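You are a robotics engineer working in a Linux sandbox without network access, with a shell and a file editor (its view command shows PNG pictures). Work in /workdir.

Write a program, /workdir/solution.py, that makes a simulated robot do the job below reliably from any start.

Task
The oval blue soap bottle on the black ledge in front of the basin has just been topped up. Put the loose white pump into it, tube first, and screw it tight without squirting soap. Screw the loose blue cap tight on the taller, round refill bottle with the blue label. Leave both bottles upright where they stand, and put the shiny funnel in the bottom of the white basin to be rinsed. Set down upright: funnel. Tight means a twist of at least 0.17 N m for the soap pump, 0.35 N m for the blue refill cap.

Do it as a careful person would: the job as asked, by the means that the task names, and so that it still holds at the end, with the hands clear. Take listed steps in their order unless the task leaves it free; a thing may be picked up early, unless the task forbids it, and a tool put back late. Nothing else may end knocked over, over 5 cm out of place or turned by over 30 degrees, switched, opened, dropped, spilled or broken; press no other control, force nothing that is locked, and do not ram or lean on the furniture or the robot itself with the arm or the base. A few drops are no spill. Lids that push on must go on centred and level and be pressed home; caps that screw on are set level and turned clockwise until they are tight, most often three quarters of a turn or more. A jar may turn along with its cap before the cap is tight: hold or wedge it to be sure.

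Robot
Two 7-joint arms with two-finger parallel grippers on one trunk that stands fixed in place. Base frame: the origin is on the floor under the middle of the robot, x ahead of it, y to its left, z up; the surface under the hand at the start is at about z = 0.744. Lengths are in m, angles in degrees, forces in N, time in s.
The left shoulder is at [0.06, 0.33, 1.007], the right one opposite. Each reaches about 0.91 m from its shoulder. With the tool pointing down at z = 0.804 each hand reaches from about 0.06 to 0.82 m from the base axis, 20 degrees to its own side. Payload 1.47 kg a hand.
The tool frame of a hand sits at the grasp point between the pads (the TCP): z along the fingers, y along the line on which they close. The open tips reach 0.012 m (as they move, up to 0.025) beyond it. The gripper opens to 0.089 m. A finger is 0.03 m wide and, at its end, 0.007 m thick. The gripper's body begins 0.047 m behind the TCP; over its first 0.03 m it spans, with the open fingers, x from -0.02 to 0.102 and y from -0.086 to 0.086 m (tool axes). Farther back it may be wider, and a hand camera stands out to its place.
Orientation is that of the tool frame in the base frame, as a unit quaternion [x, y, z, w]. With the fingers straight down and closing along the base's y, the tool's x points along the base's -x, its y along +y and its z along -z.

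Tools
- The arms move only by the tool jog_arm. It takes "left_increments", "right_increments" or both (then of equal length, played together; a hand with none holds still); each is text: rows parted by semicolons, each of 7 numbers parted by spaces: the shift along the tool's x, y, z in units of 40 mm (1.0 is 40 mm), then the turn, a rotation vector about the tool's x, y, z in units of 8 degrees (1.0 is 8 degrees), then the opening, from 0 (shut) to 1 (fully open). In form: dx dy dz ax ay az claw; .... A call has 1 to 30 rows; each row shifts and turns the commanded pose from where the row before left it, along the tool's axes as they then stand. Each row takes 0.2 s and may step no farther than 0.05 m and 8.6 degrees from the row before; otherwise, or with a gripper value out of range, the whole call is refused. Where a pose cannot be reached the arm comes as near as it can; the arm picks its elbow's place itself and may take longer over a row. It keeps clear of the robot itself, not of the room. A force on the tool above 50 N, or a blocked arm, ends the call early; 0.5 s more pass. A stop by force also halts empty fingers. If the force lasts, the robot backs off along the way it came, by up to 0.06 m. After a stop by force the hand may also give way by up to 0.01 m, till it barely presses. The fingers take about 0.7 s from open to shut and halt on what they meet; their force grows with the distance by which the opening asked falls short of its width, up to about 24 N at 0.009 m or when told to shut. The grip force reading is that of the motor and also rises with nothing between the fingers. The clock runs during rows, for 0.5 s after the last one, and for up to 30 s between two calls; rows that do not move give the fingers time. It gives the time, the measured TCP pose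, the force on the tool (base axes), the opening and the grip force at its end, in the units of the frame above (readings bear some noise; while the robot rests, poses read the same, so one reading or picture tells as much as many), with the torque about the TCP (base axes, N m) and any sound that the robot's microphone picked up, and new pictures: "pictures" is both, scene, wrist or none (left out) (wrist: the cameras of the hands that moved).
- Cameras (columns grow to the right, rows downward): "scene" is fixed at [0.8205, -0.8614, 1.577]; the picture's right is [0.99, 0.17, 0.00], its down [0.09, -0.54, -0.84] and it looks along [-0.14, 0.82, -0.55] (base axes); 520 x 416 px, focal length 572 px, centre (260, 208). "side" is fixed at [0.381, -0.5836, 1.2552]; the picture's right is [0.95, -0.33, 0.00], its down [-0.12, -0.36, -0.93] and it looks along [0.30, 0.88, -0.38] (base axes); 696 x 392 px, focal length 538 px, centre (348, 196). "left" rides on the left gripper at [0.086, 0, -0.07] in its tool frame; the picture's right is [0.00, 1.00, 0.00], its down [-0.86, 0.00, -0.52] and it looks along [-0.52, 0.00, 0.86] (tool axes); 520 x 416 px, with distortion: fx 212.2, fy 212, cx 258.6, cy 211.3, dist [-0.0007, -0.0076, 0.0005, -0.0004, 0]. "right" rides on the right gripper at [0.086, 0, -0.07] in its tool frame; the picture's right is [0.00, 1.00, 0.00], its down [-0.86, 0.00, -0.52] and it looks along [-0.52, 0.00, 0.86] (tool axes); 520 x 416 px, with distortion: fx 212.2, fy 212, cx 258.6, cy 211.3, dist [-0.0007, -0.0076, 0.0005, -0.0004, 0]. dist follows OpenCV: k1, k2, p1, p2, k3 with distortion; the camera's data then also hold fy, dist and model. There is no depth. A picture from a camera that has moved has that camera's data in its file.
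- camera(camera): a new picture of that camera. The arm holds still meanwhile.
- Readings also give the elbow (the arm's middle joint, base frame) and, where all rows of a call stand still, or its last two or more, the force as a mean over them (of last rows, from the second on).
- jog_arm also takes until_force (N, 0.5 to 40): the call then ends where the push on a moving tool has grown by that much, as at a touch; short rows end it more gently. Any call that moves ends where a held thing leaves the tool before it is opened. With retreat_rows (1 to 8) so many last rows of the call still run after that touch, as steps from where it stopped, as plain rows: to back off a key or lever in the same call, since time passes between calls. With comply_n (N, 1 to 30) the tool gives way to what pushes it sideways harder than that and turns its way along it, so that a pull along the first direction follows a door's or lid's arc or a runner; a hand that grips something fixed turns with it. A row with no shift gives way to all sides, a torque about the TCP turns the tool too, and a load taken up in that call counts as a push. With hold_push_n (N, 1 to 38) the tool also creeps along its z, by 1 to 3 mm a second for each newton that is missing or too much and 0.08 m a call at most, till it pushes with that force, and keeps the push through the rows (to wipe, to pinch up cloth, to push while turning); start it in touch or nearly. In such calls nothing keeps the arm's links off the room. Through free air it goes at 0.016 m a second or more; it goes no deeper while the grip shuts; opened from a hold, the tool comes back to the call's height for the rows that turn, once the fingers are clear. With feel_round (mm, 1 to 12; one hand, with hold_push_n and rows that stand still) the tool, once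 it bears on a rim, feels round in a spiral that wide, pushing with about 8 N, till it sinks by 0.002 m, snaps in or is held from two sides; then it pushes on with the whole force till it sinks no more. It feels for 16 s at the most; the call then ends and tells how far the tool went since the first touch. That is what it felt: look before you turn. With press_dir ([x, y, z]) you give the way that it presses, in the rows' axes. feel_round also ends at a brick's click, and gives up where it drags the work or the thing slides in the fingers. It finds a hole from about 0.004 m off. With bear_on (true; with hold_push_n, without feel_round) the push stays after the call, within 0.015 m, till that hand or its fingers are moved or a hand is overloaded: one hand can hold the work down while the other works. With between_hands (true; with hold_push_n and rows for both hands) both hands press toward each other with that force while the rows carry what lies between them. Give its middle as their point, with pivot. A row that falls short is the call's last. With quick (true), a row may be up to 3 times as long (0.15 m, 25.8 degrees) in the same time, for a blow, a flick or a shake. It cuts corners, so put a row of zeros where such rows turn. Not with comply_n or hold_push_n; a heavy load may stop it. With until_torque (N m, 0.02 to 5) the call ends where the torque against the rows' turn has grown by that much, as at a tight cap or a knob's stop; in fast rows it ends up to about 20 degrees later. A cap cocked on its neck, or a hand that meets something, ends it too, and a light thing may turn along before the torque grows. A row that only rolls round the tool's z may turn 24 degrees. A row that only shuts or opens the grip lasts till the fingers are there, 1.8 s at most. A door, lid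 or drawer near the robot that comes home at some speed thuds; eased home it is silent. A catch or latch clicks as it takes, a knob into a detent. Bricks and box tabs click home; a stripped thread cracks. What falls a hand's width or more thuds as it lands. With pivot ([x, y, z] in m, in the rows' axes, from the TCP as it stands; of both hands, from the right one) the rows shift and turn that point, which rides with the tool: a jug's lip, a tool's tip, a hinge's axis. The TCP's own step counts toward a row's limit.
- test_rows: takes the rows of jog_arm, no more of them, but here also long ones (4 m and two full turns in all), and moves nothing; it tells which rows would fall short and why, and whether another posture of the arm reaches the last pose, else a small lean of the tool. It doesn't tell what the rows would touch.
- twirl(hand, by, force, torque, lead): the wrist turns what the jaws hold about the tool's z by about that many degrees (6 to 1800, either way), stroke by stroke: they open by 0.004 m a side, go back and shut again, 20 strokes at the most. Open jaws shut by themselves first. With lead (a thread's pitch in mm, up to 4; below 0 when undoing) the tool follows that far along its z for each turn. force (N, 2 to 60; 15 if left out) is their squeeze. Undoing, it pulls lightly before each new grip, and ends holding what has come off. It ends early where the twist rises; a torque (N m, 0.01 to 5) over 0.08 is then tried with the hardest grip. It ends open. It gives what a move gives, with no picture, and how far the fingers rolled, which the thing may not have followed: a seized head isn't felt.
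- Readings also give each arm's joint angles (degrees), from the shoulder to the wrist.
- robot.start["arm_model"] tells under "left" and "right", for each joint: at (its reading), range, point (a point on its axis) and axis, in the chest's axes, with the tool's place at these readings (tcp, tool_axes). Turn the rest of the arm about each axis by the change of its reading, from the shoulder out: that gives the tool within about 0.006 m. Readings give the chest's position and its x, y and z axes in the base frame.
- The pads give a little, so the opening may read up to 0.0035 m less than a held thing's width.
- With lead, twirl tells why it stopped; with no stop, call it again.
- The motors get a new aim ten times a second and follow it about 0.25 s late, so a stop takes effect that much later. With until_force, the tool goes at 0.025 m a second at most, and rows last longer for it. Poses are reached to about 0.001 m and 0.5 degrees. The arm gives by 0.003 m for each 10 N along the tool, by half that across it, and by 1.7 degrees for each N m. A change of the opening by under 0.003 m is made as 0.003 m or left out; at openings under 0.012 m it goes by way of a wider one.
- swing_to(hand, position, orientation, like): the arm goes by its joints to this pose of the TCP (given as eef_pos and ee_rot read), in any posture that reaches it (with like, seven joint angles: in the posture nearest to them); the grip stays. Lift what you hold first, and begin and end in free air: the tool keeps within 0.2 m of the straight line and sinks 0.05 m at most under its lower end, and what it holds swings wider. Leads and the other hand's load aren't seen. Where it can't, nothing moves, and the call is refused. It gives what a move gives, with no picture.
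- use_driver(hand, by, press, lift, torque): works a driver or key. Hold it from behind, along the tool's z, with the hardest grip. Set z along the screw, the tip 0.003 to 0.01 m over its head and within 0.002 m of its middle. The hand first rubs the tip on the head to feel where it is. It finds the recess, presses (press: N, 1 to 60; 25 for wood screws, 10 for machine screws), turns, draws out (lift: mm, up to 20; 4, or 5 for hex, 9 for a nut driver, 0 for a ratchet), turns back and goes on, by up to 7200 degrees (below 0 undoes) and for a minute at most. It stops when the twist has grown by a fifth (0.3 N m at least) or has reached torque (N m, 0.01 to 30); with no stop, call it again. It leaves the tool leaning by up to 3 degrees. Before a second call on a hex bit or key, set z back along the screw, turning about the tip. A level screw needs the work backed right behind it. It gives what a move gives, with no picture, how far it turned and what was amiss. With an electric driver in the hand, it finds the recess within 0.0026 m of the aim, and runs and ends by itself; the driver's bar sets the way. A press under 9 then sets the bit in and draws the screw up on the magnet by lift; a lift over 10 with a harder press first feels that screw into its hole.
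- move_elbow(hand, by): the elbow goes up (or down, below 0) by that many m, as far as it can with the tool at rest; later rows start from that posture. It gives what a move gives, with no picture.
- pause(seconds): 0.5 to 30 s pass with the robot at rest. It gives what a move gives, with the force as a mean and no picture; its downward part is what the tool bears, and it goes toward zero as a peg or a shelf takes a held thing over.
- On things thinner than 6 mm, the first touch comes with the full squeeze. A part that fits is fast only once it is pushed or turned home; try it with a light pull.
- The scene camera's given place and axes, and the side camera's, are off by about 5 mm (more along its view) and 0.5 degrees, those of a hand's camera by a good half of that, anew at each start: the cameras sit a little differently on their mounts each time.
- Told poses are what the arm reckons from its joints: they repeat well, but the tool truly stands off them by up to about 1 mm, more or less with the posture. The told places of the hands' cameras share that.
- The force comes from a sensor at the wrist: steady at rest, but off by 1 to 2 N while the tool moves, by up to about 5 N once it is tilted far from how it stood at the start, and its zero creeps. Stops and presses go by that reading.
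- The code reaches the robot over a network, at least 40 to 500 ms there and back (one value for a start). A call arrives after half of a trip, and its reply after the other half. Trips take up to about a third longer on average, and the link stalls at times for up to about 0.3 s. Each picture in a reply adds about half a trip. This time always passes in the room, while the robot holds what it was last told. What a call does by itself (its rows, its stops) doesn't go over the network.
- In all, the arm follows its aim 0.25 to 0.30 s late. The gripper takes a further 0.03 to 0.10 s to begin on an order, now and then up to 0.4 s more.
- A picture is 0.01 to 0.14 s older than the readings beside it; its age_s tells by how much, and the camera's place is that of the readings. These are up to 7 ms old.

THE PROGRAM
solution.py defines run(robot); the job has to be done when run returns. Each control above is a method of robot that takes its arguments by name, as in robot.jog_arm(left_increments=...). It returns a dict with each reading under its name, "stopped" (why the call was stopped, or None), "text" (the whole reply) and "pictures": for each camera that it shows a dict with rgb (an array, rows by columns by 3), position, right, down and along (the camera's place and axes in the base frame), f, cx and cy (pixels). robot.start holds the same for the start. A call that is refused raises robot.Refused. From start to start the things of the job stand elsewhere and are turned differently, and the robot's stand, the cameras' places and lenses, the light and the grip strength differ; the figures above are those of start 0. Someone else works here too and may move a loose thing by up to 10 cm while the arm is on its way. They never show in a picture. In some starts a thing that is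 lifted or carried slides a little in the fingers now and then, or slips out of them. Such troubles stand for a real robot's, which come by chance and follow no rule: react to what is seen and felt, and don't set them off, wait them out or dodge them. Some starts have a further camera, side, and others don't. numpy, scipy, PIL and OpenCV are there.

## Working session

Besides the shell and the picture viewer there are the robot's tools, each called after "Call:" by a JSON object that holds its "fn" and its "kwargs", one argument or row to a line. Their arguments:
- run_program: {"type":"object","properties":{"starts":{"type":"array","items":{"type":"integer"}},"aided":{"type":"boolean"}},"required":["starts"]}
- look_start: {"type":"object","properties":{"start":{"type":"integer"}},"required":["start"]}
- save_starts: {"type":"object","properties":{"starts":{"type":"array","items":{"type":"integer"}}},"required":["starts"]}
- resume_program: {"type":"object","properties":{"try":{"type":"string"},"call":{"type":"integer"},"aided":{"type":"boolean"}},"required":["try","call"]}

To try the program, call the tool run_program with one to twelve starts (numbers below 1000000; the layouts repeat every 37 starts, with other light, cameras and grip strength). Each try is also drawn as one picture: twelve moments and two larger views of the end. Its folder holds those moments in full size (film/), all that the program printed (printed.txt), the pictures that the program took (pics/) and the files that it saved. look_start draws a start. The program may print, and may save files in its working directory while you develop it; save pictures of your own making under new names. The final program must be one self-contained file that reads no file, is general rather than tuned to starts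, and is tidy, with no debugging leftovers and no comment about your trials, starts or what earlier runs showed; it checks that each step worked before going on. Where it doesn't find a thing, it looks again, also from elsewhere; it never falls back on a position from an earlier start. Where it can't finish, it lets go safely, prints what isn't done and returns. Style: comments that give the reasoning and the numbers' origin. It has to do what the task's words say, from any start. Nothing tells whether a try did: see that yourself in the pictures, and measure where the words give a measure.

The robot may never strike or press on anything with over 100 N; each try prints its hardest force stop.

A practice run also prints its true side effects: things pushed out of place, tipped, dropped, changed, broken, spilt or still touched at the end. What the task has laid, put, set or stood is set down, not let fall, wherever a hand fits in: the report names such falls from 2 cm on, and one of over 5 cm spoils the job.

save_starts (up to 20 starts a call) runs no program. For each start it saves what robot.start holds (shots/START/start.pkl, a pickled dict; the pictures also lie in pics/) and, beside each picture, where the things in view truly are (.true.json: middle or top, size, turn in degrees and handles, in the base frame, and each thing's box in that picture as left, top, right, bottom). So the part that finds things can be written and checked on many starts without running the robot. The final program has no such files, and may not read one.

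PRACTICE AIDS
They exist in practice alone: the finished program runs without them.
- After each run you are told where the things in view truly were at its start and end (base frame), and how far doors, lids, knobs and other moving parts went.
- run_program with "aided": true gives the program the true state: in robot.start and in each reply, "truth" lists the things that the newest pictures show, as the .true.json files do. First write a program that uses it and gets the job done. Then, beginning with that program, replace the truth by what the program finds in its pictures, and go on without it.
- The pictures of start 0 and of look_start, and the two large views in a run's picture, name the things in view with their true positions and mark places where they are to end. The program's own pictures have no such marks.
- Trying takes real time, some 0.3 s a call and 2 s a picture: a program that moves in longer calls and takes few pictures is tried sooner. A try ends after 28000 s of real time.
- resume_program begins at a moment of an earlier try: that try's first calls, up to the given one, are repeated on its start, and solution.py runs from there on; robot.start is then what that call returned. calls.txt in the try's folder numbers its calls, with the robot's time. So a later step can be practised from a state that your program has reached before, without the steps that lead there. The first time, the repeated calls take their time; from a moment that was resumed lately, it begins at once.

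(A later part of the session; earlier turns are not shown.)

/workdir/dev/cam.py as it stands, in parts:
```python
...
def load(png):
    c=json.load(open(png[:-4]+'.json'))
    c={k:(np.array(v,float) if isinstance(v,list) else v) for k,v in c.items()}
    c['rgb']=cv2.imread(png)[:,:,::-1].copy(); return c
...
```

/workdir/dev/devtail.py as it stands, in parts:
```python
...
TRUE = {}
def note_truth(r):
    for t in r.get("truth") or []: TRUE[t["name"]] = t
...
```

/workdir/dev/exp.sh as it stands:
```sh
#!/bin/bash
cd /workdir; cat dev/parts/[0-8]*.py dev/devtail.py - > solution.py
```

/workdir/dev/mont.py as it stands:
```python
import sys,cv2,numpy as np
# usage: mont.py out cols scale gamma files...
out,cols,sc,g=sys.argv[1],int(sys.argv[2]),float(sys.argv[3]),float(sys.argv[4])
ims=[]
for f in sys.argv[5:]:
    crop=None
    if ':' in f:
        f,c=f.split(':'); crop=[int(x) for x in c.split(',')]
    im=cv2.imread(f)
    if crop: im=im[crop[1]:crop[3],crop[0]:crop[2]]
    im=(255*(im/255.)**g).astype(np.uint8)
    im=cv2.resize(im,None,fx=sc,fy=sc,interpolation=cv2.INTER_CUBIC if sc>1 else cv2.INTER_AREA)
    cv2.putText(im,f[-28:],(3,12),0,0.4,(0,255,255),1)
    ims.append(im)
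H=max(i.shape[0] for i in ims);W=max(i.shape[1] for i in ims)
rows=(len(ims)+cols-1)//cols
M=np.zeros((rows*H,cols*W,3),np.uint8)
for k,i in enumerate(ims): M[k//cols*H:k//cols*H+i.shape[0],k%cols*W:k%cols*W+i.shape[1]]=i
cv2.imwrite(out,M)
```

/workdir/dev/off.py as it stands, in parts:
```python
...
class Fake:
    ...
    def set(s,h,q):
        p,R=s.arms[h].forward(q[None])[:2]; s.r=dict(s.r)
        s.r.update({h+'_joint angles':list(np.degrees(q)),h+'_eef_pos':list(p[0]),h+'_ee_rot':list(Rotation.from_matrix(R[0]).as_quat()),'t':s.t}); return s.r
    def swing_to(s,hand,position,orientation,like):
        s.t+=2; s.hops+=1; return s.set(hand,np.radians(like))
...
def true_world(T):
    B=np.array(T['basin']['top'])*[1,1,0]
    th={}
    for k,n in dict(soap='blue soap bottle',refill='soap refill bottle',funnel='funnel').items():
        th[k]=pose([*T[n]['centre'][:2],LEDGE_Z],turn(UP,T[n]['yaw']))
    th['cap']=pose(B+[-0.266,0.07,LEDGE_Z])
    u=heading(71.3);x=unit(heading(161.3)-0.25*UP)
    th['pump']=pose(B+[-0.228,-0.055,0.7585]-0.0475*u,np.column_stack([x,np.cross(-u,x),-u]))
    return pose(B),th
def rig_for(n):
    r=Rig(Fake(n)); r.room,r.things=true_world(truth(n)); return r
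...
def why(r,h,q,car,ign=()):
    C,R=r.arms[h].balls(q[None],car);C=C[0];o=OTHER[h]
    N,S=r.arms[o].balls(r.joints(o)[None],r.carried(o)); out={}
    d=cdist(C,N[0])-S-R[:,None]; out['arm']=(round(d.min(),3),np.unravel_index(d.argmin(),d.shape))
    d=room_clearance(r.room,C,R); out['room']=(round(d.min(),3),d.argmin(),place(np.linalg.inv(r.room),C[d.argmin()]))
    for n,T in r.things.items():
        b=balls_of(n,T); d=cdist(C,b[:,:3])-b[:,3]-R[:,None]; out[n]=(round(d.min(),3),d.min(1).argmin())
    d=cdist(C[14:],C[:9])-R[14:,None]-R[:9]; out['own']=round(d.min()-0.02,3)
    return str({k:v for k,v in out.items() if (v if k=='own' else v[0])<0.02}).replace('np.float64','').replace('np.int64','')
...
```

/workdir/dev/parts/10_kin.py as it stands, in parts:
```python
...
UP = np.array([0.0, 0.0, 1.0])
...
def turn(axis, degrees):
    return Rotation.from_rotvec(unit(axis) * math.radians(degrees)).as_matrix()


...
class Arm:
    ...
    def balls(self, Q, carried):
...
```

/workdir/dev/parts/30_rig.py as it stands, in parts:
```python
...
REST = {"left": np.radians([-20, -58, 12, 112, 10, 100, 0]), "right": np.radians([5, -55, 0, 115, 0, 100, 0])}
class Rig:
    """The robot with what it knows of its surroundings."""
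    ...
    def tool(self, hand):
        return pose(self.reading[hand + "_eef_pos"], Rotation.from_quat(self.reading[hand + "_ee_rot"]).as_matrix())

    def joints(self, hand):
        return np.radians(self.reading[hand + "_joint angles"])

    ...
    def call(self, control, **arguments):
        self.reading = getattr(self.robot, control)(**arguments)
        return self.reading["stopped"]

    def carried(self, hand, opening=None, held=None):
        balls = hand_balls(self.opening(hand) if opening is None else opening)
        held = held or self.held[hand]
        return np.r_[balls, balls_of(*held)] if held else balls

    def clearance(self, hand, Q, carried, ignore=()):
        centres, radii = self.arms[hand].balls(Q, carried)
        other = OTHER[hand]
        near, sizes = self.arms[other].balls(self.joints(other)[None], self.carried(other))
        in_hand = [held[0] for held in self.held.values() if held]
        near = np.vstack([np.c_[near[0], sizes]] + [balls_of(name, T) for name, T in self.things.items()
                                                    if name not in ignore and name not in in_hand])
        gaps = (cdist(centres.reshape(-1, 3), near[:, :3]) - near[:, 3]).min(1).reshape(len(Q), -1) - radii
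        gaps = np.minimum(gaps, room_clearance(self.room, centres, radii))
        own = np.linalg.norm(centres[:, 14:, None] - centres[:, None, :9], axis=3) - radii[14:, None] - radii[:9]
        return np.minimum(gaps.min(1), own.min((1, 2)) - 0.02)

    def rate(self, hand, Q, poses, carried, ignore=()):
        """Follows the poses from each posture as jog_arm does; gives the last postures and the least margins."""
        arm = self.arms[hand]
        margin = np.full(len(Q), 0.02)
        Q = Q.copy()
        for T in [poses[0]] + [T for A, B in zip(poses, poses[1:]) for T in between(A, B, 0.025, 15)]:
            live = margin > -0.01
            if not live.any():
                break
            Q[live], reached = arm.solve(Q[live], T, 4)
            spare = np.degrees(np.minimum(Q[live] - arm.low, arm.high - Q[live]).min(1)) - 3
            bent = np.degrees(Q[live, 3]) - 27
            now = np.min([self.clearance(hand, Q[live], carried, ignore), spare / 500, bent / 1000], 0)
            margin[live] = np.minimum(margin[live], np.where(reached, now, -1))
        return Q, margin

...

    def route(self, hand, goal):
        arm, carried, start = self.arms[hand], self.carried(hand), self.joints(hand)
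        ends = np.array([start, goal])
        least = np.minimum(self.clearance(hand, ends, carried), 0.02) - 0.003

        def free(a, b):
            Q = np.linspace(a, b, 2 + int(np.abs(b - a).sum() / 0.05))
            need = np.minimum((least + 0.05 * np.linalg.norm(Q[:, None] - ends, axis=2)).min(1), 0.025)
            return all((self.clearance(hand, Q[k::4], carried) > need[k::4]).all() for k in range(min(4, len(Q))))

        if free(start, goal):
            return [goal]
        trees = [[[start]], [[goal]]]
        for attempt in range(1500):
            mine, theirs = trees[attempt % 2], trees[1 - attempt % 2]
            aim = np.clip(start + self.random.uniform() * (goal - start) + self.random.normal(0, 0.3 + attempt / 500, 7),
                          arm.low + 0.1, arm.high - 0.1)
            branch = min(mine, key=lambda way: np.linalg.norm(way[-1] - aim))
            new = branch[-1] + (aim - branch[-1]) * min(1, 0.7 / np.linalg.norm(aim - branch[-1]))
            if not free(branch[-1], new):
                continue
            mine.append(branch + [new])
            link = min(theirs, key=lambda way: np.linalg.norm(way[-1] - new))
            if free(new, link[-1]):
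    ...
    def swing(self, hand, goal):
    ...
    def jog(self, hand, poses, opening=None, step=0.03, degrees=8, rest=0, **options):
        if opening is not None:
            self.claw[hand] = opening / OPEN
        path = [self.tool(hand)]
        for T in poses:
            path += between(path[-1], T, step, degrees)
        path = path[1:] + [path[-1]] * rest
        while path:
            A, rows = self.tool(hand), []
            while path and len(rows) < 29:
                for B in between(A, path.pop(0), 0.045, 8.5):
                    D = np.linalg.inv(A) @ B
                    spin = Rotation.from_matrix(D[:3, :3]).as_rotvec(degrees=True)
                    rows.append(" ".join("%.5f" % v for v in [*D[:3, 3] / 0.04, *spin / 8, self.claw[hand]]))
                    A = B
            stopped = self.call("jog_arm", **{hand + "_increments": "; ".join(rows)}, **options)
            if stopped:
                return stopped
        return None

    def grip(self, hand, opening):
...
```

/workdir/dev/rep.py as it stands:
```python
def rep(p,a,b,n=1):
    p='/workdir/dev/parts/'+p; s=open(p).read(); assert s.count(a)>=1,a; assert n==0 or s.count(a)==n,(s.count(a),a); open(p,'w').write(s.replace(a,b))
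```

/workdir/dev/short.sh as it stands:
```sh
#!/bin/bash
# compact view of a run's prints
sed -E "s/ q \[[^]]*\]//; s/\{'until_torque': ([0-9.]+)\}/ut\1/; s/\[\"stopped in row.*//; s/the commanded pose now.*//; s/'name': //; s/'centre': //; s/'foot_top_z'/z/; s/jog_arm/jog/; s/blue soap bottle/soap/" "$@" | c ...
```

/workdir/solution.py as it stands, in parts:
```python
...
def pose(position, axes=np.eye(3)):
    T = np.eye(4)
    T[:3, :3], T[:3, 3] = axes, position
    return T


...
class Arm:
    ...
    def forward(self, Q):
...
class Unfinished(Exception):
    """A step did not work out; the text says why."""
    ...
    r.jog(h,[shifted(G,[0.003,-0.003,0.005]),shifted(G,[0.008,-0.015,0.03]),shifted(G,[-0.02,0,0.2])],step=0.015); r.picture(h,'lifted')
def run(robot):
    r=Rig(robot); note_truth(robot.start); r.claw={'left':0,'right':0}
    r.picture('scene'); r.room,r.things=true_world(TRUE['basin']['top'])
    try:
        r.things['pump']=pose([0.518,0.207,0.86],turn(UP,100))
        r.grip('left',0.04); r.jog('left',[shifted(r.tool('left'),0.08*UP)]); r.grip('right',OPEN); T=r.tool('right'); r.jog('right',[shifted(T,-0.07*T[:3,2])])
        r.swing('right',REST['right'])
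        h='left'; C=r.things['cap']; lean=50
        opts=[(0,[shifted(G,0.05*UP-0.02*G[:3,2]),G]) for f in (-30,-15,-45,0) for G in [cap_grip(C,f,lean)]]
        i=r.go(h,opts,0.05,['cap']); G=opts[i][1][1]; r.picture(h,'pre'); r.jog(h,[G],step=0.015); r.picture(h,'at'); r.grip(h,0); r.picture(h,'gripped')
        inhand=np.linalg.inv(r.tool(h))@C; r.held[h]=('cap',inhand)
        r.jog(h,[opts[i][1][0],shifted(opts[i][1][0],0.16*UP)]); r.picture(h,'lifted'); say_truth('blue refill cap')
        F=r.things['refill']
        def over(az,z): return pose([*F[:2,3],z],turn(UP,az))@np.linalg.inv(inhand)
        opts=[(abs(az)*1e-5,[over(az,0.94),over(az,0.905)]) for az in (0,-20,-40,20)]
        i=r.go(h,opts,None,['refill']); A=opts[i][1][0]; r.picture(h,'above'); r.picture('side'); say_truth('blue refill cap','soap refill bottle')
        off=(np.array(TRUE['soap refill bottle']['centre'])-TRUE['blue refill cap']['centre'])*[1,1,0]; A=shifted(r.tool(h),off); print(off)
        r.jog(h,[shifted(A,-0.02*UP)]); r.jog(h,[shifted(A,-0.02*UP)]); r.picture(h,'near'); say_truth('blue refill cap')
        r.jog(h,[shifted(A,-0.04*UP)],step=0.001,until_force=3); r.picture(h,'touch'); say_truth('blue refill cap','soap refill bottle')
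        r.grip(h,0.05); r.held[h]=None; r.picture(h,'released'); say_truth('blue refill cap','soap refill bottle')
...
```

```bash
cd /workdir; R=$(ls -d runs/*|tail -1); W=150 dev/short.sh $R/printed.txt | grep -v snap | sed 's/blue refill //; s/soap refill bottle/refill/' | head -110; python3 dev/mont.py /tmp/m.png 4 0.9 0.7 $(ls $R/pics/[0-9][0-9][0-9]_{left,right}.png | sort | tail -n +3 | head -16)
```

```text
#2 153.1 jog left  [0.5178, 0.2073, 0.8785]  F [-0.3, -0.3, -0.2] M [0.06, -0.04, 0.0] w 0.0397 0.1  
#3 154.5 jog left  [0.5171, 0.2072, 0.9588]  F [-0.2, -0.3, -0.2] M [0.05, -0.02, 0.0] w 0.0397 0.1  
#4 155.7 jog right  [0.5122, 0.2081, 0.7827]  F [0.8, -0.5, 0.6] M [0.01, 0.1, 0.06] w 0.0884 0.1  
#5 157.1 jog right  [0.4429, 0.2157, 0.792]  F [0.7, -0.6, 0.6] M [0.0, 0.09, 0.07] w 0.0884 0.2  
#6 159.1 swing_to right  [0.4173, 0.1527, 0.9729] dq 1 F [0.3, -0.7, 0.9] M [0.04, 0.15, 0.08] w 0.0884 0.1  
#7 160.7 swing_to right  [0.4297, -0.0791, 1.0185] dq 0 F [0.5, -0.8, 1.2] M [0.16, 0.13, 0.02] w 0.0884 0.0  
#8 162.4 swing_to right  [0.3238, -0.2324, 1.039] dq 1 F [0.4, -0.3, 0.6] M [0.08, 0.03, -0.04] w 0.0884 0.0  
#9 164.0 swing_to right  [0.2019, -0.2328, 1.052] dq 1 F [0.5, -0.7, 0.2] M [0.09, 0.05, -0.05] w 0.0884 0.1  
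Traceback (most recent call last):
  File "solution.py", line 436, in run
    r.swing('right',REST['right'])
    ~~~~~~~^^^^^^^^^^^^^^^^^^^^^^^
  File "solution.py", line 307, in swing
    stopped = self.call("swing_to", hand=hand, position=list(tcp[0]), like=list(np.degrees(stop)),
  File "solution.py", line 385, in call
    s = _call(self, control, **a); r = self.reading; note_truth(r)
  File "solution.py", line 212, in call
    self.reading = getattr(self.robot, control)(**arguments)
                   ~~~~~~~~~~~~~~~~~~~~~~~~~~~~^^^^^^^^^^^^^
Refused: it found no way there; nothing movedls: cannot access 'runs/014_start4/pics/[0-9][0-9][0-9]_left.png': No such file or directory
Traceback (most recent call last):
  File "/workdir/dev/mont.py", line 15, in <module>
    H=max(i.shape[0] for i in ims);W=max(i.shape[1] for i in ims)
ValueError: max() iterable argument is empty
```

View /tmp/m.png

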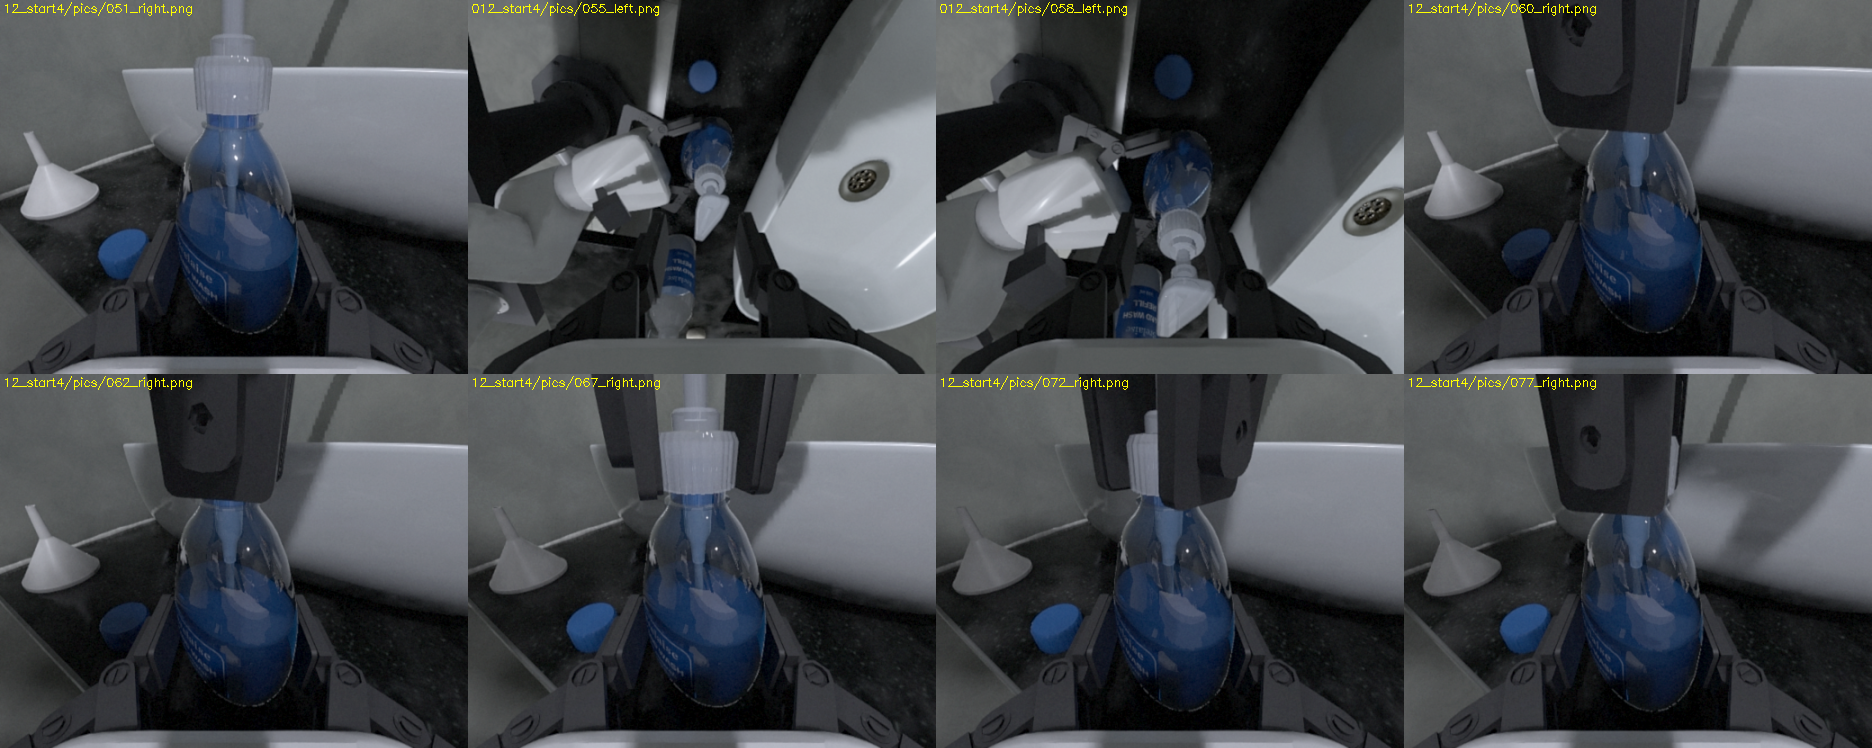

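```bash
cd /workdir && python3 - <<'E'
import sys; sys.path.insert(0,'/workdir/dev')
from rep import rep
rep('30_rig.py','own.min((1, 2)) - 0.02','own.min((1, 2)) - 0.06')
rep('30_rig.py','''        arm = self.arms[hand]
        for q in self.route(hand, goal):
            q0 = self.joints(hand)
            for stop in np.linspace(q0, q, 2 + int(np.abs(q - q0)[:6].max() / 0.8))[1:]:
                tcp, R = arm.forward(stop[None])[:2]
                stopped = self.call("swing_to", hand=hand, position=list(tcp[0]), like=list(np.degrees(stop)),
                                    orientation=list(Rotation.from_matrix(R[0]).as_quat()))
                if stopped:
                    raise Unfinished(stopped)
''','''        for attempt in range(6):
            way = [self.joints(hand)] + self.route(hand, goal)
            hops = [q for a, b in zip(way, way[1:]) for q in np.linspace(a, b, 2 + int(np.abs(b - a)[:6].max() / 0.8))[1:]]
            if all(self.hop(hand, q) for q in hops):
                return
        raise Unfinished("the %s arm does not take the way planned for it" % hand)

    def hop(self, hand, q):
        tcp, R = self.arms[hand].forward(q[None])[:2]
        try:
            stopped = self.call("swing_to", hand=hand, position=list(tcp[0]), like=list(np.degrees(q)),
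                                orientation=list(Rotation.from_matrix(R[0]).as_quat()))
        except self.robot.Refused:
            poses = [self.tool(hand), pose(tcp[0], R[0])]
            if self.rate(hand, self.joints(hand)[None], poses, self.carried(hand))[1][0] < 0.005:
                return False
            stopped = self.jog(hand, poses[1:])
        if stopped:
            raise Unfinished(stopped)
        return np.abs(self.joints(hand) - q).max() < 0.25
''')
E
python3 - <<'E'
s=open('/workdir/solution.py').read(); run=s[s.index('def run(robot)'):]
run=run.replace("r.swing('right',REST['right'])","r.swing('left',REST['left']); r.swing('right',REST['right'])")
open('/tmp/run.py','w').write(run)
E
dev/exp.sh < /tmp/run.py
```

```text
(no output)
```

Call:
{"fn": "resume_program", "kwargs": {
  "try": "runs/013_start4",
  "call": 96,
  "aided": true
}}

```text
start 4: the program crashed; ended at 157 s after 5 calls; force stops 0; side effects: none; picture: runs/015_start4/film.png
truly, at the start (base frame, m): blue soap bottle middle [0.516, 0.207, 0.805], turned -96.0 degrees; soap refill bottle middle [0.524, -0.01, 0.83], turned 169.0 degrees; funnel middle [0.519, 0.434, 0.783], turned 41.0 degrees; basin top [0.766, 0.22, 0.78], turned -90.0 degrees; blue refill cap middle [0.5, 0.29, 0.753], turned -90.0 degrees; soap pump head middle [0.504, 0.09, 0.755], slid to -0.0 (shut 0.0, open 0.011); soap pump middle [0.538, 0.165, 0.758], turned -19.0 degrees
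truly, at the end (base frame, m): blue soap bottle middle [0.517, 0.207, 0.805], turned -97.0 degrees; soap refill bottle middle [0.524, -0.01, 0.83], turned 169.0 degrees; funnel middle [0.519, 0.434, 0.783], turned 41.0 degrees; basin top [0.766, 0.22, 0.78], turned -90.0 degrees; soap pump head middle [0.516, 0.215, 0.895], slid to -0.0 (shut 0.0, open 0.011); soap pump middle [0.517, 0.207, 0.813], turned -172.0 degrees; blue refill cap middle [0.5, 0.29, 0.753], turned -90.0 degrees; tap knob middle [0.869, 0.216, 1.034], turned to 0.0 degrees (shut 0.0, open 90.0)
truly, parts that move: soap pump head slides from 0 (shut) to 11 (open) mm: -0 at the start, -0 to -0 on the way, -0 at the end; tap knob turns from 0 (shut) to 90 (open) degrees: 0 at the start, 0 to 0 on the way, 0 at the end
#1 snap scene 
#2 153.1 jog_arm left  [0.5177, 0.2071, 0.8786] q [-128, -9, 142, 124, 8, 49, -76]  F [-0.4, -0.1, -0.3] M [0.02, -0.06, 0.0] w 0.0397 0.0  
#3 154.5 jog_arm left  [0.517, 0.207, 0.959] q [-124, -2, 138, 117, 2, 62, -72]  F [-0.1, -0.3, -0.4] M [0.05, -0.01, 0.0] w 0.0397 0.1  
#4 155.7 jog_arm right  [0.5122, 0.208, 0.7828] q [43, 71, 38, 80, -127, 96, 134]  F [0.8, -0.6, 0.6] M [0.0, 0.1, 0.06] w 0.0887 0.1  
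#5 157.1 jog_arm right  [0.4436, 0.2156, 0.7922] q [47, 68, 40, 86, -122, 103, 137]  F [0.7, -0.6, 0.6] M [0.0, 0.09, 0.07] w 0.0887 0.0  
Traceback (most recent call last):
  File "solution.py", line 447, in run
    r.swing('left',REST['left']); r.swing('right',REST['right'])
    ~~~~~~~^^^^^^^^^^^^^^^^^^^^^
  File "solution.py", line 303, in swing
    way = [self.joints(hand)] + self.route(hand, goal)
                                ~~~~~~~~~~^^^^^^^^^^^^
  File "solution.py", line 299, in route
    raise Unfinished("no free way for the %s arm" % hand)
<run_path>.Unfinished: no free way for the left arm
```

```bash
cd /workdir; R=$(ls -d runs/*|tail -1); W=150 dev/short.sh $R/printed.txt | grep -v snap | sed 's/blue refill //; s/soap refill bottle/refill/' | tail -n +5 | head -110; rm -f /tmp/m.png; python3 dev/mont.py /tmp/m.png 4 0.9 0.7 $(ls $R/pics/*_{left,right}.png | sort | head -16)
```

```text
Traceback (most recent call last):
  File "solution.py", line 447, in run
    r.swing('left',REST['left']); r.swing('right',REST['right'])
    ~~~~~~~^^^^^^^^^^^^^^^^^^^^^
  File "solution.py", line 303, in swing
    way = [self.joints(hand)] + self.route(hand, goal)
                                ~~~~~~~~~~^^^^^^^^^^^^
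  File "solution.py", line 299, in route
    raise Unfinished("no free way for the %s arm" % hand)
<run_path>.Unfinished: no free way for the left armls: cannot access 'runs/015_start4/pics/*_left.png': No such file or directory
```

```bash
cd /workdir && sed -i 's/d.min()-0.02,3)/d.min()-0.06,3)/' dev/off.py && cat > /tmp/t.py <<'E'
exec(open('/workdir/dev/off.py').read())
r=rig_for(4); r.things['pump']=pose([0.518,0.207,0.86],turn(UP,100))
r.robot.set('left',np.radians([-124, -2, 138, 117, 2, 62, -72])); r.reading=r.robot.set('right',np.radians([47, 68, 40, 86, -122, 103, 137]))
h='left'; car=r.carried(h,.04)
for q in np.linspace(r.joints(h),REST[h],9):
    C,R=r.arms[h].balls(q[None],car); C=C[0]; d=cdist(C[14:],C[:9])-R[14:,None]-R[:9]
    print(np.degrees(q).round(),r.arms[h].forward(q[None])[0][0],r.clearance(h,q[None],car),np.unravel_index(d.argmin(),d.shape),d.min(0),why(r,h,q,car))
E
python3 /tmp/t.py
```

```text
[-124.   -2.  138.  117.    2.   62.  -72.] [0.517 0.21  0.956] [0.035] (np.int64(27), np.int64(8)) [0.361 0.343 0.308 0.312 0.344 0.3   0.312 0.263 0.199] {}
[-111.   -9.  122.  116.    3.   67.  -63.] [0.502 0.239 0.928] [0.007] (np.int64(27), np.int64(8)) [0.343 0.333 0.282 0.294 0.345 0.301 0.314 0.264 0.201] {'pump': ((0.007), (27))}
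[-98. -16. 106. 116.   4.  72. -54.] [0.49  0.267 0.93 ] [0.028] (np.int64(27), np.int64(8)) [0.334 0.324 0.261 0.278 0.346 0.302 0.315 0.266 0.203] {}
[-85. -23.  91. 115.   5.  76. -45.] [0.479 0.285 0.962] [0.035] (np.int64(27), np.int64(8)) [0.328 0.315 0.246 0.261 0.339 0.303 0.315 0.266 0.205] {}
[-72. -30.  75. 114.   6.  81. -36.] [0.464 0.291 1.017] [0.026] (np.int64(27), np.int64(8)) [0.33  0.306 0.239 0.25  0.325 0.303 0.315 0.267 0.206] {}
[-59. -37.  59. 114.   7.  86. -27.] [0.438 0.285 1.086] [0.022] (np.int64(27), np.int64(8)) [0.338 0.293 0.232 0.244 0.311 0.302 0.315 0.267 0.207] {}
[-46. -44.  43. 113.   8.  90. -18.] [0.395 0.275 1.158] [0.024] (np.int64(27), np.int64(8)) [0.349 0.278 0.229 0.243 0.299 0.296 0.314 0.267 0.207] {}
[-33. -51.  28. 113.   9.  95.  -9.] [0.334 0.271 1.223] [0.031] (np.int64(27), np.int64(8)) [0.359 0.263 0.231 0.246 0.288 0.283 0.303 0.266 0.207] {}
[-20. -58.  12. 112.  10. 100.   0.] [0.264 0.284 1.271] [0.04] (np.int64(27), np.int64(8)) [0.359 0.242 0.237 0.252 0.277 0.272 0.292 0.256 0.207] {}
```

```bash
cd /workdir && python3 - <<'E'
import sys; sys.path.insert(0,'/workdir/dev')
from rep import rep
rep('30_rig.py','''    def route(self, hand, goal):
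        arm, carried, start''','''    def route(self, hand, goal, margin):
        arm, carried, start''')
rep('30_rig.py','''.min(1), 0.025)''','''.min(1), margin)''')
rep('30_rig.py','range(1500)','range(400)')
rep('30_rig.py','0.3 + attempt / 500','0.15 + attempt / 300')
rep('30_rig.py','''        raise Unfinished("no free way for the %s arm" % hand)
''','''        return None
''')
rep('30_rig.py','''        for attempt in range(6):
            way = [self.joints(hand)] + self.route(hand, goal)
            hops = [q for a, b in zip(way, way[1:]) for q in np.linspace(a, b, 2 + int(np.abs(b - a)[:6].max() / 0.8))[1:]]
            if all(self.hop(hand, q) for q in hops):
                return
        raise Unfinished("the %s arm does not take the way planned for it" % hand)
''','''        for margin in (0.02, 0.02, 0.015, 0.015, 0.01, 0.01, 0.007, 0.007):
            way = self.route(hand, goal, margin) or []
            hops = [q for a, b in zip([self.joints(hand)] + way, way)
                    for q in np.linspace(a, b, 2 + int(np.abs(b - a)[:6].max() / 0.8))[1:]]
            if hops and all(self.hop(hand, q) for q in hops):
                return
        raise Unfinished("no free way for the %s arm" % hand)
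''')
E
dev/exp.sh < /tmp/run.py
```

```text
(no output)
```

Call:
{"fn": "resume_program", "kwargs": {
  "try": "runs/013_start4",
  "call": 96,
  "aided": true
}}

```text
start 4: the program crashed; ended at 178 s after 13 calls; force stops 0; side effects: none; picture: runs/016_start4/film.png
truly, at the start (base frame, m): blue soap bottle middle [0.516, 0.207, 0.805], turned -96.0 degrees; soap refill bottle middle [0.524, -0.01, 0.83], turned 169.0 degrees; funnel middle [0.519, 0.434, 0.783], turned 41.0 degrees; basin top [0.766, 0.22, 0.78], turned -90.0 degrees; blue refill cap middle [0.5, 0.29, 0.753], turned -90.0 degrees; soap pump head middle [0.504, 0.09, 0.755], slid to -0.0 (shut 0.0, open 0.011); soap pump middle [0.538, 0.165, 0.758], turned -19.0 degrees
truly, at the end (base frame, m): blue soap bottle middle [0.517, 0.207, 0.805], turned -97.0 degrees; soap refill bottle middle [0.524, -0.01, 0.83], turned 169.0 degrees; funnel middle [0.519, 0.434, 0.783], turned 41.0 degrees; basin top [0.766, 0.22, 0.78], turned -90.0 degrees; spare pump head middle [0.522, -0.401, 0.895], slid to -0.0 (shut 0.0, open 0.011)
truly, parts that move: soap pump head slides from 0 (shut) to 11 (open) mm: -0 at the start, -0 to -0 on the way, -0 at the end; tap knob turns from 0 (shut) to 90 (open) degrees: 0 at the start, 0 to 0 on the way, 0 at the end; spare pump head slides from 0 (shut) to 11 (open) mm: -0 at the start, -0 to -0 on the way, -0 at the end
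#1 snap scene 
#2 153.1 jog_arm left  [0.5177, 0.2071, 0.8786] q [-128, -9, 142, 124, 8, 49, -76]  F [-0.4, -0.1, -0.3] M [0.02, -0.06, 0.0] w 0.0397 0.0  
#3 154.5 jog_arm left  [0.517, 0.207, 0.959] q [-124, -2, 138, 117, 2, 62, -72]  F [-0.1, -0.3, -0.4] M [0.05, -0.01, 0.0] w 0.0397 0.1  
#4 155.7 jog_arm right  [0.5122, 0.208, 0.7828] q [43, 71, 38, 80, -127, 96, 134]  F [0.8, -0.6, 0.6] M [0.0, 0.1, 0.06] w 0.0887 0.1  
#5 157.1 jog_arm right  [0.4436, 0.2156, 0.7922] q [47, 68, 40, 86, -122, 103, 137]  F [0.7, -0.6, 0.6] M [0.0, 0.09, 0.07] w 0.0887 0.0  
#6 158.8 swing_to left  [0.4871, 0.1705, 0.97] q [-100, -8, 120, 110, 3, 75, -49] dq 5 F [-0.4, 0.2, -0.1] M [-0.02, -0.05, 0.0] w 0.0397 0.2  
#7 160.3 swing_to left  [0.4663, 0.2405, 0.9967] q [-76, -23, 87, 111, 4, 83, -31] dq 1 F [-0.6, 0.2, 0.2] M [-0.03, -0.09, -0.03] w 0.0397 0.1  
#8 162.1 swing_to left  [0.4041, 0.2573, 1.1401] q [-45, -39, 49, 112, 5, 91, -14] dq 3 F [-0.6, -0.4, 0.1] M [0.05, -0.07, -0.03] w 0.0397 0.0  
#9 163.8 swing_to left  [0.2639, 0.2842, 1.2709] q [-18, -58, 12, 112, 9, 100, 1] dq 2 F [-0.2, -0.7, -0.2] M [0.11, -0.02, 0.05] w 0.0397 0.0  
#10 165.7 swing_to right  [0.416, 0.1478, 0.8199] q [51, 47, 29, 96, -85, 87, 98] dq 2 F [0.8, -0.7, 0.8] M [0.08, 0.16, 0.06] w 0.0887 0.0  
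#11 168.1 swing_to right  [0.502, -0.0736, 1.0428] q [35, 14, 21, 102, -58, 92, 66] dq 1 F [0.5, -0.6, 0.8] M [0.11, 0.11, -0.01] w 0.0887 0.0  
#12 169.9 swing_to right  [0.4131, -0.2571, 1.1763] q [23, -21, 8, 108, -30, 97, 34] dq 3 F [0.4, -0.5, 0.5] M [0.1, 0.08, -0.01] w 0.0887 0.1  
#13 177.5 swing_to right  [0.2634, -0.3124, 1.2477] q [17, -28, -4, 93, 175, -95, -173] dq 195 F [0.6, -0.7, 0.6] M [0.09, 0.13, 0.06] w 0.0887 0.1  
Traceback (most recent call last):
  File "solution.py", line 448, in run
    r.swing('left',REST['left']); r.swing('right',REST['right'])
                                  ~~~~~~~^^^^^^^^^^^^^^^^^^^^^^^
  File "solution.py", line 308, in swing
    raise Unfinished("no free way for the %s arm" % hand)
<run_path>.Unfinished: no free way for the right arm
```

```bash
cd /workdir; R=$(ls -d runs/*|tail -1); W=150 dev/short.sh $R/printed.txt | grep -v snap | sed 's/blue refill //; s/soap refill bottle/refill/' | tail -n +5 | head -120; rm -f /tmp/m.png; python3 dev/mont.py /tmp/m.png 4 0.9 0.7 $(ls $R/pics/*_{left,right}.png | sort | head -16)
```

```text
#6 158.8 swing_to left  [0.4871, 0.1705, 0.97] dq 5 F [-0.4, 0.2, -0.1] M [-0.02, -0.05, 0.0] w 0.0397 0.2  
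#7 160.3 swing_to left  [0.4663, 0.2405, 0.9967] dq 1 F [-0.6, 0.2, 0.2] M [-0.03, -0.09, -0.03] w 0.0397 0.1  
#8 162.1 swing_to left  [0.4041, 0.2573, 1.1401] dq 3 F [-0.6, -0.4, 0.1] M [0.05, -0.07, -0.03] w 0.0397 0.0  
#9 163.8 swing_to left  [0.2639, 0.2842, 1.2709] dq 2 F [-0.2, -0.7, -0.2] M [0.11, -0.02, 0.05] w 0.0397 0.0  
#10 165.7 swing_to right  [0.416, 0.1478, 0.8199] dq 2 F [0.8, -0.7, 0.8] M [0.08, 0.16, 0.06] w 0.0887 0.0  
#11 168.1 swing_to right  [0.502, -0.0736, 1.0428] dq 1 F [0.5, -0.6, 0.8] M [0.11, 0.11, -0.01] w 0.0887 0.0  
#12 169.9 swing_to right  [0.4131, -0.2571, 1.1763] dq 3 F [0.4, -0.5, 0.5] M [0.1, 0.08, -0.01] w 0.0887 0.1  
#13 177.5 swing_to right  [0.2634, -0.3124, 1.2477] dq 195 F [0.6, -0.7, 0.6] M [0.09, 0.13, 0.06] w 0.0887 0.1  
Traceback (most recent call last):
  File "solution.py", line 448, in run
    r.swing('left',REST['left']); r.swing('right',REST['right'])
                                  ~~~~~~~^^^^^^^^^^^^^^^^^^^^^^^
  File "solution.py", line 308, in swing
    raise Unfinished("no free way for the %s arm" % hand)
<run_path>.Unfinished: no free way for the right armls: cannot access 'runs/016_start4/pics/*_left.png': No such file or directory
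```

View /workdir/runs/016_start4/film.png

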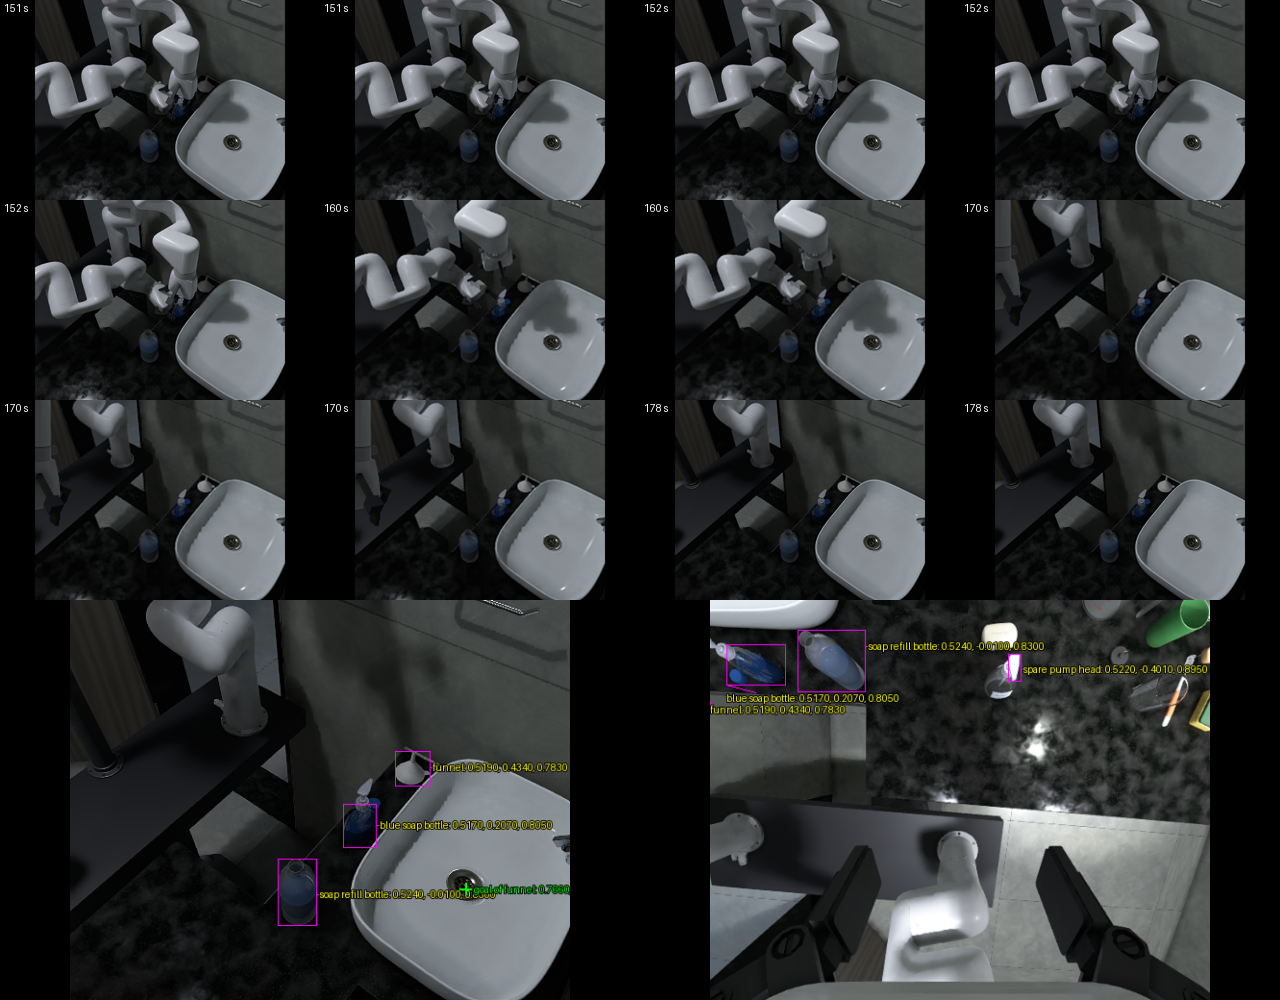

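```bash
cd /workdir; grep -h "swing_to" runs/00[3-8]_start4/printed.txt | grep right | cut -c1-110 | sort -u | head -40; python3 - <<'E'
import pickle,glob
for n in range(20):
    s=pickle.load(open(f'/workdir/shots/{n}/start.pkl','rb')); print(n,s['left_joint angles'],s['left_eef_pos'],s['right_joint angles'],s['right_eef_pos'])
E
```

```text
#10 21.9 swing_to right  [0.4243, 0.1904, 1.0137] q [-2, 20, 68, 124, 47, -15, -110] dq 6 F [0.3, -0.6, -0.3] 
#11 26.4 swing_to right  [0.138, 0.104, 1.287] q [14, -6, 28, 110, -90, -79, -10] dq 110 F [0.1, -0.1, -0.6] M
#5 10.7 swing_to right  [0.3503, 0.1303, 1.4527] q [11, -16, 24, 102, 113, 59, -112] dq 0 F [0.3, 0.0, -0.8] M
#6 12.7 swing_to right  [0.2308, -0.0324, 1.5837] q [28, -46, 20, 105, 129, 8, -122] dq 4 F [0.1, -0.2, -0.1] 
#7 14.8 swing_to right  [0.1003, -0.2885, 1.5005] q [40, -78, 18, 110, 138, -41, -119] dq 4 F [0.3, -0.1, 0.0]
#8 17.2 swing_to right  [-0.0818, -0.1376, 1.4444] q [55, -63, 47, 96, 141, -56, -91] dq 4 F [0.6, -0.2, -0.2]
#9 19.5 swing_to right  [0.3064, -0.2432, 1.6753] q [20, -38, 12, 86, 111, -17, -70] dq 6 F [0.0, -0.1, 0.0] M
0 [40.0, -28.5, -8.9, 112.4, -4.3, 95.8, -148.3] [0.3442, 0.1869, 1.1542] [5.7, 10.4, 25.3, 89.7, -4.5, 80.9, -148.7] [0.5238, -0.081, 1.0616]
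1 [26.4, -32.5, -12.0, 125.1, -6.5, 86.9, -163.5] [0.3698, 0.2781, 1.093] [26.2, 8.0, 13.4, 84.0, -1.9, 88.2, -140.5] [0.4631, -0.0132, 1.1097]
2 [-38.6, -29.4, 27.9, 123.9, 13.4, 82.7, 164.4] [0.409, 0.3432, 1.0695] [25.6, 7.6, 13.1, 80.6, -1.7, 91.9, -141.4] [0.4622, -0.0232, 1.1326]
3 [-59.8, -36.0, 44.1, 122.0, 24.3, 85.9, 156.4] [0.4207, 0.3283, 1.0655] [36.5, -9.1, 3.8, 112.7, 0.6, 76.4, -139.9] [0.3884, -0.0484, 1.0521]
4 [-45.4, -39.6, 26.7, 125.1, 16.7, 91.3, 156.2] [0.3613, 0.3538, 1.0978] [25.4, 8.2, 14.3, 81.8, -2.0, 90.2, -140.5] [0.4622, -0.0144, 1.122]
5 [42.5, -41.7, -23.7, 125.7, -15.7, 93.4, -156.8] [0.3449, 0.3084, 1.1058] [35.7, -8.2, 4.0, 98.0, 0.6, 90.1, -140.4] [0.3879, -0.0535, 1.1361]
6 [-65.0, -40.3, 45.4, 124.0, 27.5, 87.2, 151.2] [0.4121, 0.3398, 1.059] [45.1, -15.0, -7.1, 117.6, -1.9, 77.3, -141.3] [0.3818, -0.0876, 1.0568]
7 [-53.6, -37.5, 32.7, 114.6, 19.4, 97.7, 156.2] [0.3794, 0.3385, 1.1381] [28.8, 9.4, 11.9, 83.7, -2.0, 87.2, -139.4] [0.4625, -0.0002, 1.1013]
8 [-30.5, -10.0, 21.8, 110.8, 3.8, 78.5, 170.2] [0.4895, 0.3791, 1.0648] [36.1, -7.8, 4.9, 107.3, 0.6, 80.6, -139.2] [0.3893, -0.0404, 1.0771]
9 [-56.7, -36.0, 35.5, 118.9, 19.8, 91.6, 153.7] [0.3951, 0.3583, 1.1047] [39.3, -1.2, 4.5, 88.4, 0.1, 92.8, -136.1] [0.3916, -0.0103, 1.1483]
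10 [-36.4, -33.0, 23.2, 130.0, 12.5, 80.9, 161.4] [0.3862, 0.363, 1.0535] [35.9, -10.5, 3.2, 107.4, 0.5, 83.2, -141.0] [0.3864, -0.0609, 1.0938]
11 [21.0, -28.8, -7.1, 116.0, -3.4, 92.6, -165.4] [0.376, 0.2699, 1.1346] [36.7, -8.8, 3.8, 111.3, 0.6, 77.5, -139.7] [0.3888, -0.0461, 1.0589]
12 [59.6, -37.3, -22.6, 121.3, -13.5, 93.7, -139.6] [0.3332, 0.2059, 1.1199] [19.8, 2.0, 9.2, 94.7, -0.3, 83.3, -151.0] [0.4875, -0.095, 1.0883]
13 [45.8, -23.5, -21.7, 117.4, -8.6, 84.7, -153.6] [0.4086, 0.2166, 1.0933] [55.6, -18.2, -16.9, 106.7, -5.2, 90.7, -140.5] [0.3751, -0.1147, 1.1356]
14 [-24.5, -16.1, 14.0, 118.9, 4.0, 76.8, 168.1] [0.4551, 0.3881, 1.053] [33.5, 11.4, 8.5, 83.4, -1.6, 85.4, -138.0] [0.4626, 0.0181, 1.0871]
15 [-62.1, -40.0, 43.0, 127.4, 26.2, 84.7, 150.7] [0.4042, 0.3485, 1.0477] [35.0, -10.9, 3.9, 111.2, 0.8, 79.6, -141.2] [0.3873, -0.0617, 1.0723]
16 [-58.0, -39.2, 36.4, 127.1, 22.1, 86.4, 150.3] [0.3871, 0.368, 1.0645] [28.8, 9.7, 12.2, 83.6, -2.1, 86.9, -139.0] [0.463, 0.0021, 1.0992]
17 [-49.9, -47.1, 35.1, 126.0, 25.0, 94.8, 157.8] [0.3574, 0.2932, 1.0901] [40.0, -1.1, 4.6, 92.3, 0.1, 88.9, -135.4] [0.3918, -0.0021, 1.1244]
18 [-81.0, -30.9, 49.0, 101.6, 23.1, 99.1, 147.5] [0.4366, 0.3947, 1.1535] [24.7, 2.4, 10.2, 89.9, -0.4, 87.7, -145.0] [0.4603, -0.0542, 1.1151]
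19 [-59.3, -37.5, 33.9, 122.1, 19.8, 90.4, 149.0] [0.3836, 0.3843, 1.0944] [43.5, 3.9, 5.0, 91.0, -0.3, 85.2, -131.4] [0.3898, 0.0398, 1.097]
```

```bash
cd /workdir && dev/exp.sh <<'E'
def run(robot):
    r=Rig(robot); note_truth(robot.start); r.room,r.things=true_world(TRUE['basin']['top'])
    r.swing('left',REST['left'])
    h='right'; arm=r.arms[h]
    def to(q):
        tcp,R=arm.forward(np.radians([q]))[:2]
        try:
            r.reading=robot.swing_to(hand=h,position=list(tcp[0]),orientation=list(Rotation.from_matrix(R[0]).as_quat()),like=[float(v) for v in q])
            got=np.array(r.reading[h+'_joint angles']); return '%s %s t %.1f %s'%(np.abs(got-q).max().round(),got.round(),r.reading['t'],r.reading['stopped'] or '')
        except robot.Refused as e: return 'refused %s'%e
    base=np.array([23,-21,8,108,-30,97,34.])
    print(to(np.array([25,-8,10,100,-10,92,-50.]))); print(to(base))
    for q in ([10,-30,3,110,-10,98,10],[10,-40,3,112,-10,98,10],[10,-50,3,114,-10,98,10],[10,-55,3,115,-10,100,10],[5,-30,0,115,0,100,0],[5,-45,0,115,0,100,0],[20,-55,-12,115,-10,100,0],[-20,-55,12,115,10,100,0],[5,-55,0,115,0,100,30],[5,-55,0,100,0,100,0],[5,-55,0,115,0,100,0]):
        q=np.array(q,float); print(q,arm.forward(np.radians([q]))[0][0].round(2),to(q)); b=to(base)
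        if not b.startswith(('0','1.','2.','3.','4.','5.')): print('   back',b)
E
```

```text
(no output)
```

Call:
{"fn": "run_program", "kwargs": {
  "starts": [4],
  "aided": true
}}

```text
start 4: the program ran to its end; ended at 63 s after 25 calls; force stops 0; side effects: none; picture: runs/017_start4/film.png
truly, at the start (base frame, m): blue soap bottle middle [0.516, 0.207, 0.805], turned -96.0 degrees; soap refill bottle middle [0.524, -0.01, 0.83], turned 169.0 degrees; funnel middle [0.519, 0.434, 0.783], turned 41.0 degrees; basin top [0.766, 0.22, 0.78], turned -90.0 degrees; blue refill cap middle [0.5, 0.29, 0.753], turned -90.0 degrees; soap pump head middle [0.504, 0.09, 0.755], slid to -0.0 (shut 0.0, open 0.011); soap pump middle [0.538, 0.165, 0.758], turned -19.0 degrees
truly, at the end (base frame, m): blue soap bottle middle [0.516, 0.207, 0.805], turned -96.0 degrees; soap refill bottle middle [0.524, -0.01, 0.83], turned 169.0 degrees; funnel middle [0.519, 0.434, 0.783], turned 41.0 degrees; basin top [0.766, 0.22, 0.78], turned -90.0 degrees; spare pump head middle [0.522, -0.401, 0.895], slid to -0.0 (shut 0.0, open 0.011); spare pump middle [0.53, -0.4, 0.813], turned -82.0 degrees; clear spare bottle middle [0.53, -0.4, 0.805], turned -82.0 degrees
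truly, parts that move: soap pump head slides from 0 (shut) to 11 (open) mm: -0 at the start, -0 to -0 on the way, -0 at the end; spare pump head slides from 0 (shut) to 11 (open) mm: -0 at the start, -0 to -0 on the way, -0 at the end
#1 3.9 swing_to left  [0.264, 0.2835, 1.2711] q [-18, -58, 12, 112, 9, 100, 1] dq 2 F [0.2, -0.7, -0.1] M [0.09, 0.03, 0.05] w 0.0887 0.0  
2.0 [ 23.  -8.  12. 100. -10.  92. -50.] t 6.7 
1.0 [ 22. -21.   9. 108. -30.  97.  34.] t 9.3 
[ 10. -30.   3. 110. -10.  98.  10.] [ 0.37 -0.3   1.18] 0.0 [ 10. -30.   3. 110. -10.  98.  10.] t 10.9 
[ 10. -40.   3. 112. -10.  98.  10.] [ 0.33 -0.31  1.22] 1.0 [  9. -40.   3. 112. -10.  98.  10.] t 14.1 
[ 10. -50.   3. 114. -10.  98.  10.] [ 0.29 -0.32  1.25] 1.0 [  9. -50.   3. 114. -10.  98.  10.] t 17.3 
[ 10. -55.   3. 115. -10. 100.  10.] [ 0.26 -0.32  1.26] 195.0 [ -30.  -30.   17.   91. -174.  -95.  169.] t 24.6 
[  5. -30.   0. 115.   0. 100.   0.] [ 0.35 -0.3   1.14] 0.0 [  5. -30.   0. 115.   0. 100.  -0.] t 32.5 
[  5. -45.   0. 115.   0. 100.   0.] [ 0.3  -0.31  1.21] 0.0 [  5. -45.   0. 115.   0. 100.   0.] t 35.9 
[ 20. -55. -12. 115. -10. 100.   0.] [ 0.28 -0.37  1.24] 2.0 [ 18. -55. -12. 115.  -9. 100.  -1.] t 39.4 
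[-20. -55.  12. 115.  10. 100.   0.] [ 0.28 -0.29  1.24] 0.0 [-20. -55.  12. 115.  10. 100.  -0.] t 43.8 
[  5. -55.   0. 115.   0. 100.  30.] [ 0.26 -0.31  1.25] refused it found no way there; nothing moved
[  5. -55.   0. 100.   0. 100.   0.] [ 0.24 -0.31  1.36] refused it found no way there; nothing moved
[  5. -55.   0. 115.   0. 100.   0.] [ 0.26 -0.31  1.25] 195.0 [  17.  -27.   -5.   92.  175.  -95. -174.] t 56.5
```

```bash
cd /workdir; grep -l "56\." runs/00*/printed.txt; grep -h -i "stopped\|force above\|blocked" runs/00[2-7]_start4/printed.txt | cut -c1-330 | head; python3 dev/mont.py /tmp/m.png 3 1.2 0.5 runs/016_start4/film/$(ls runs/016_start4/film | tail -1) runs/005_start4/pics/018_right.png shots/0/pics/000_scene.png; ls runs/016_start4/film
```

```text
dict_keys(['stopped', 'text', 'taken', 'truth', 'pictures']) taken
#2 7.1 swing_to left  [0.3491, 0.3054, 1.0632] q [20, -39, -10, 135, -7, 83, -57] dq 15 F [-0.1, 0.0, 0.0] M [0.0, -0.02, 0.0] w 0.0887 0.1 stopped (left hand): the arm was blocked (forearm on something outside); the commanded pose is now the measured one ['the left forearm leant on something, up to 56 N', 'hardest press of base
    raise Unfinished(stopped)
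<run_path>.Unfinished: stopped (left hand): the arm was blocked (forearm on something outside); the commanded pose is now the measured one
00_151s.png
01_151s.png
02_152s.png
03_152s.png
04_152s.png
05_160s.png
06_160s.png
07_170s.png
08_170s.png
09_170s.png
10_178s.png
11_178s.png
```

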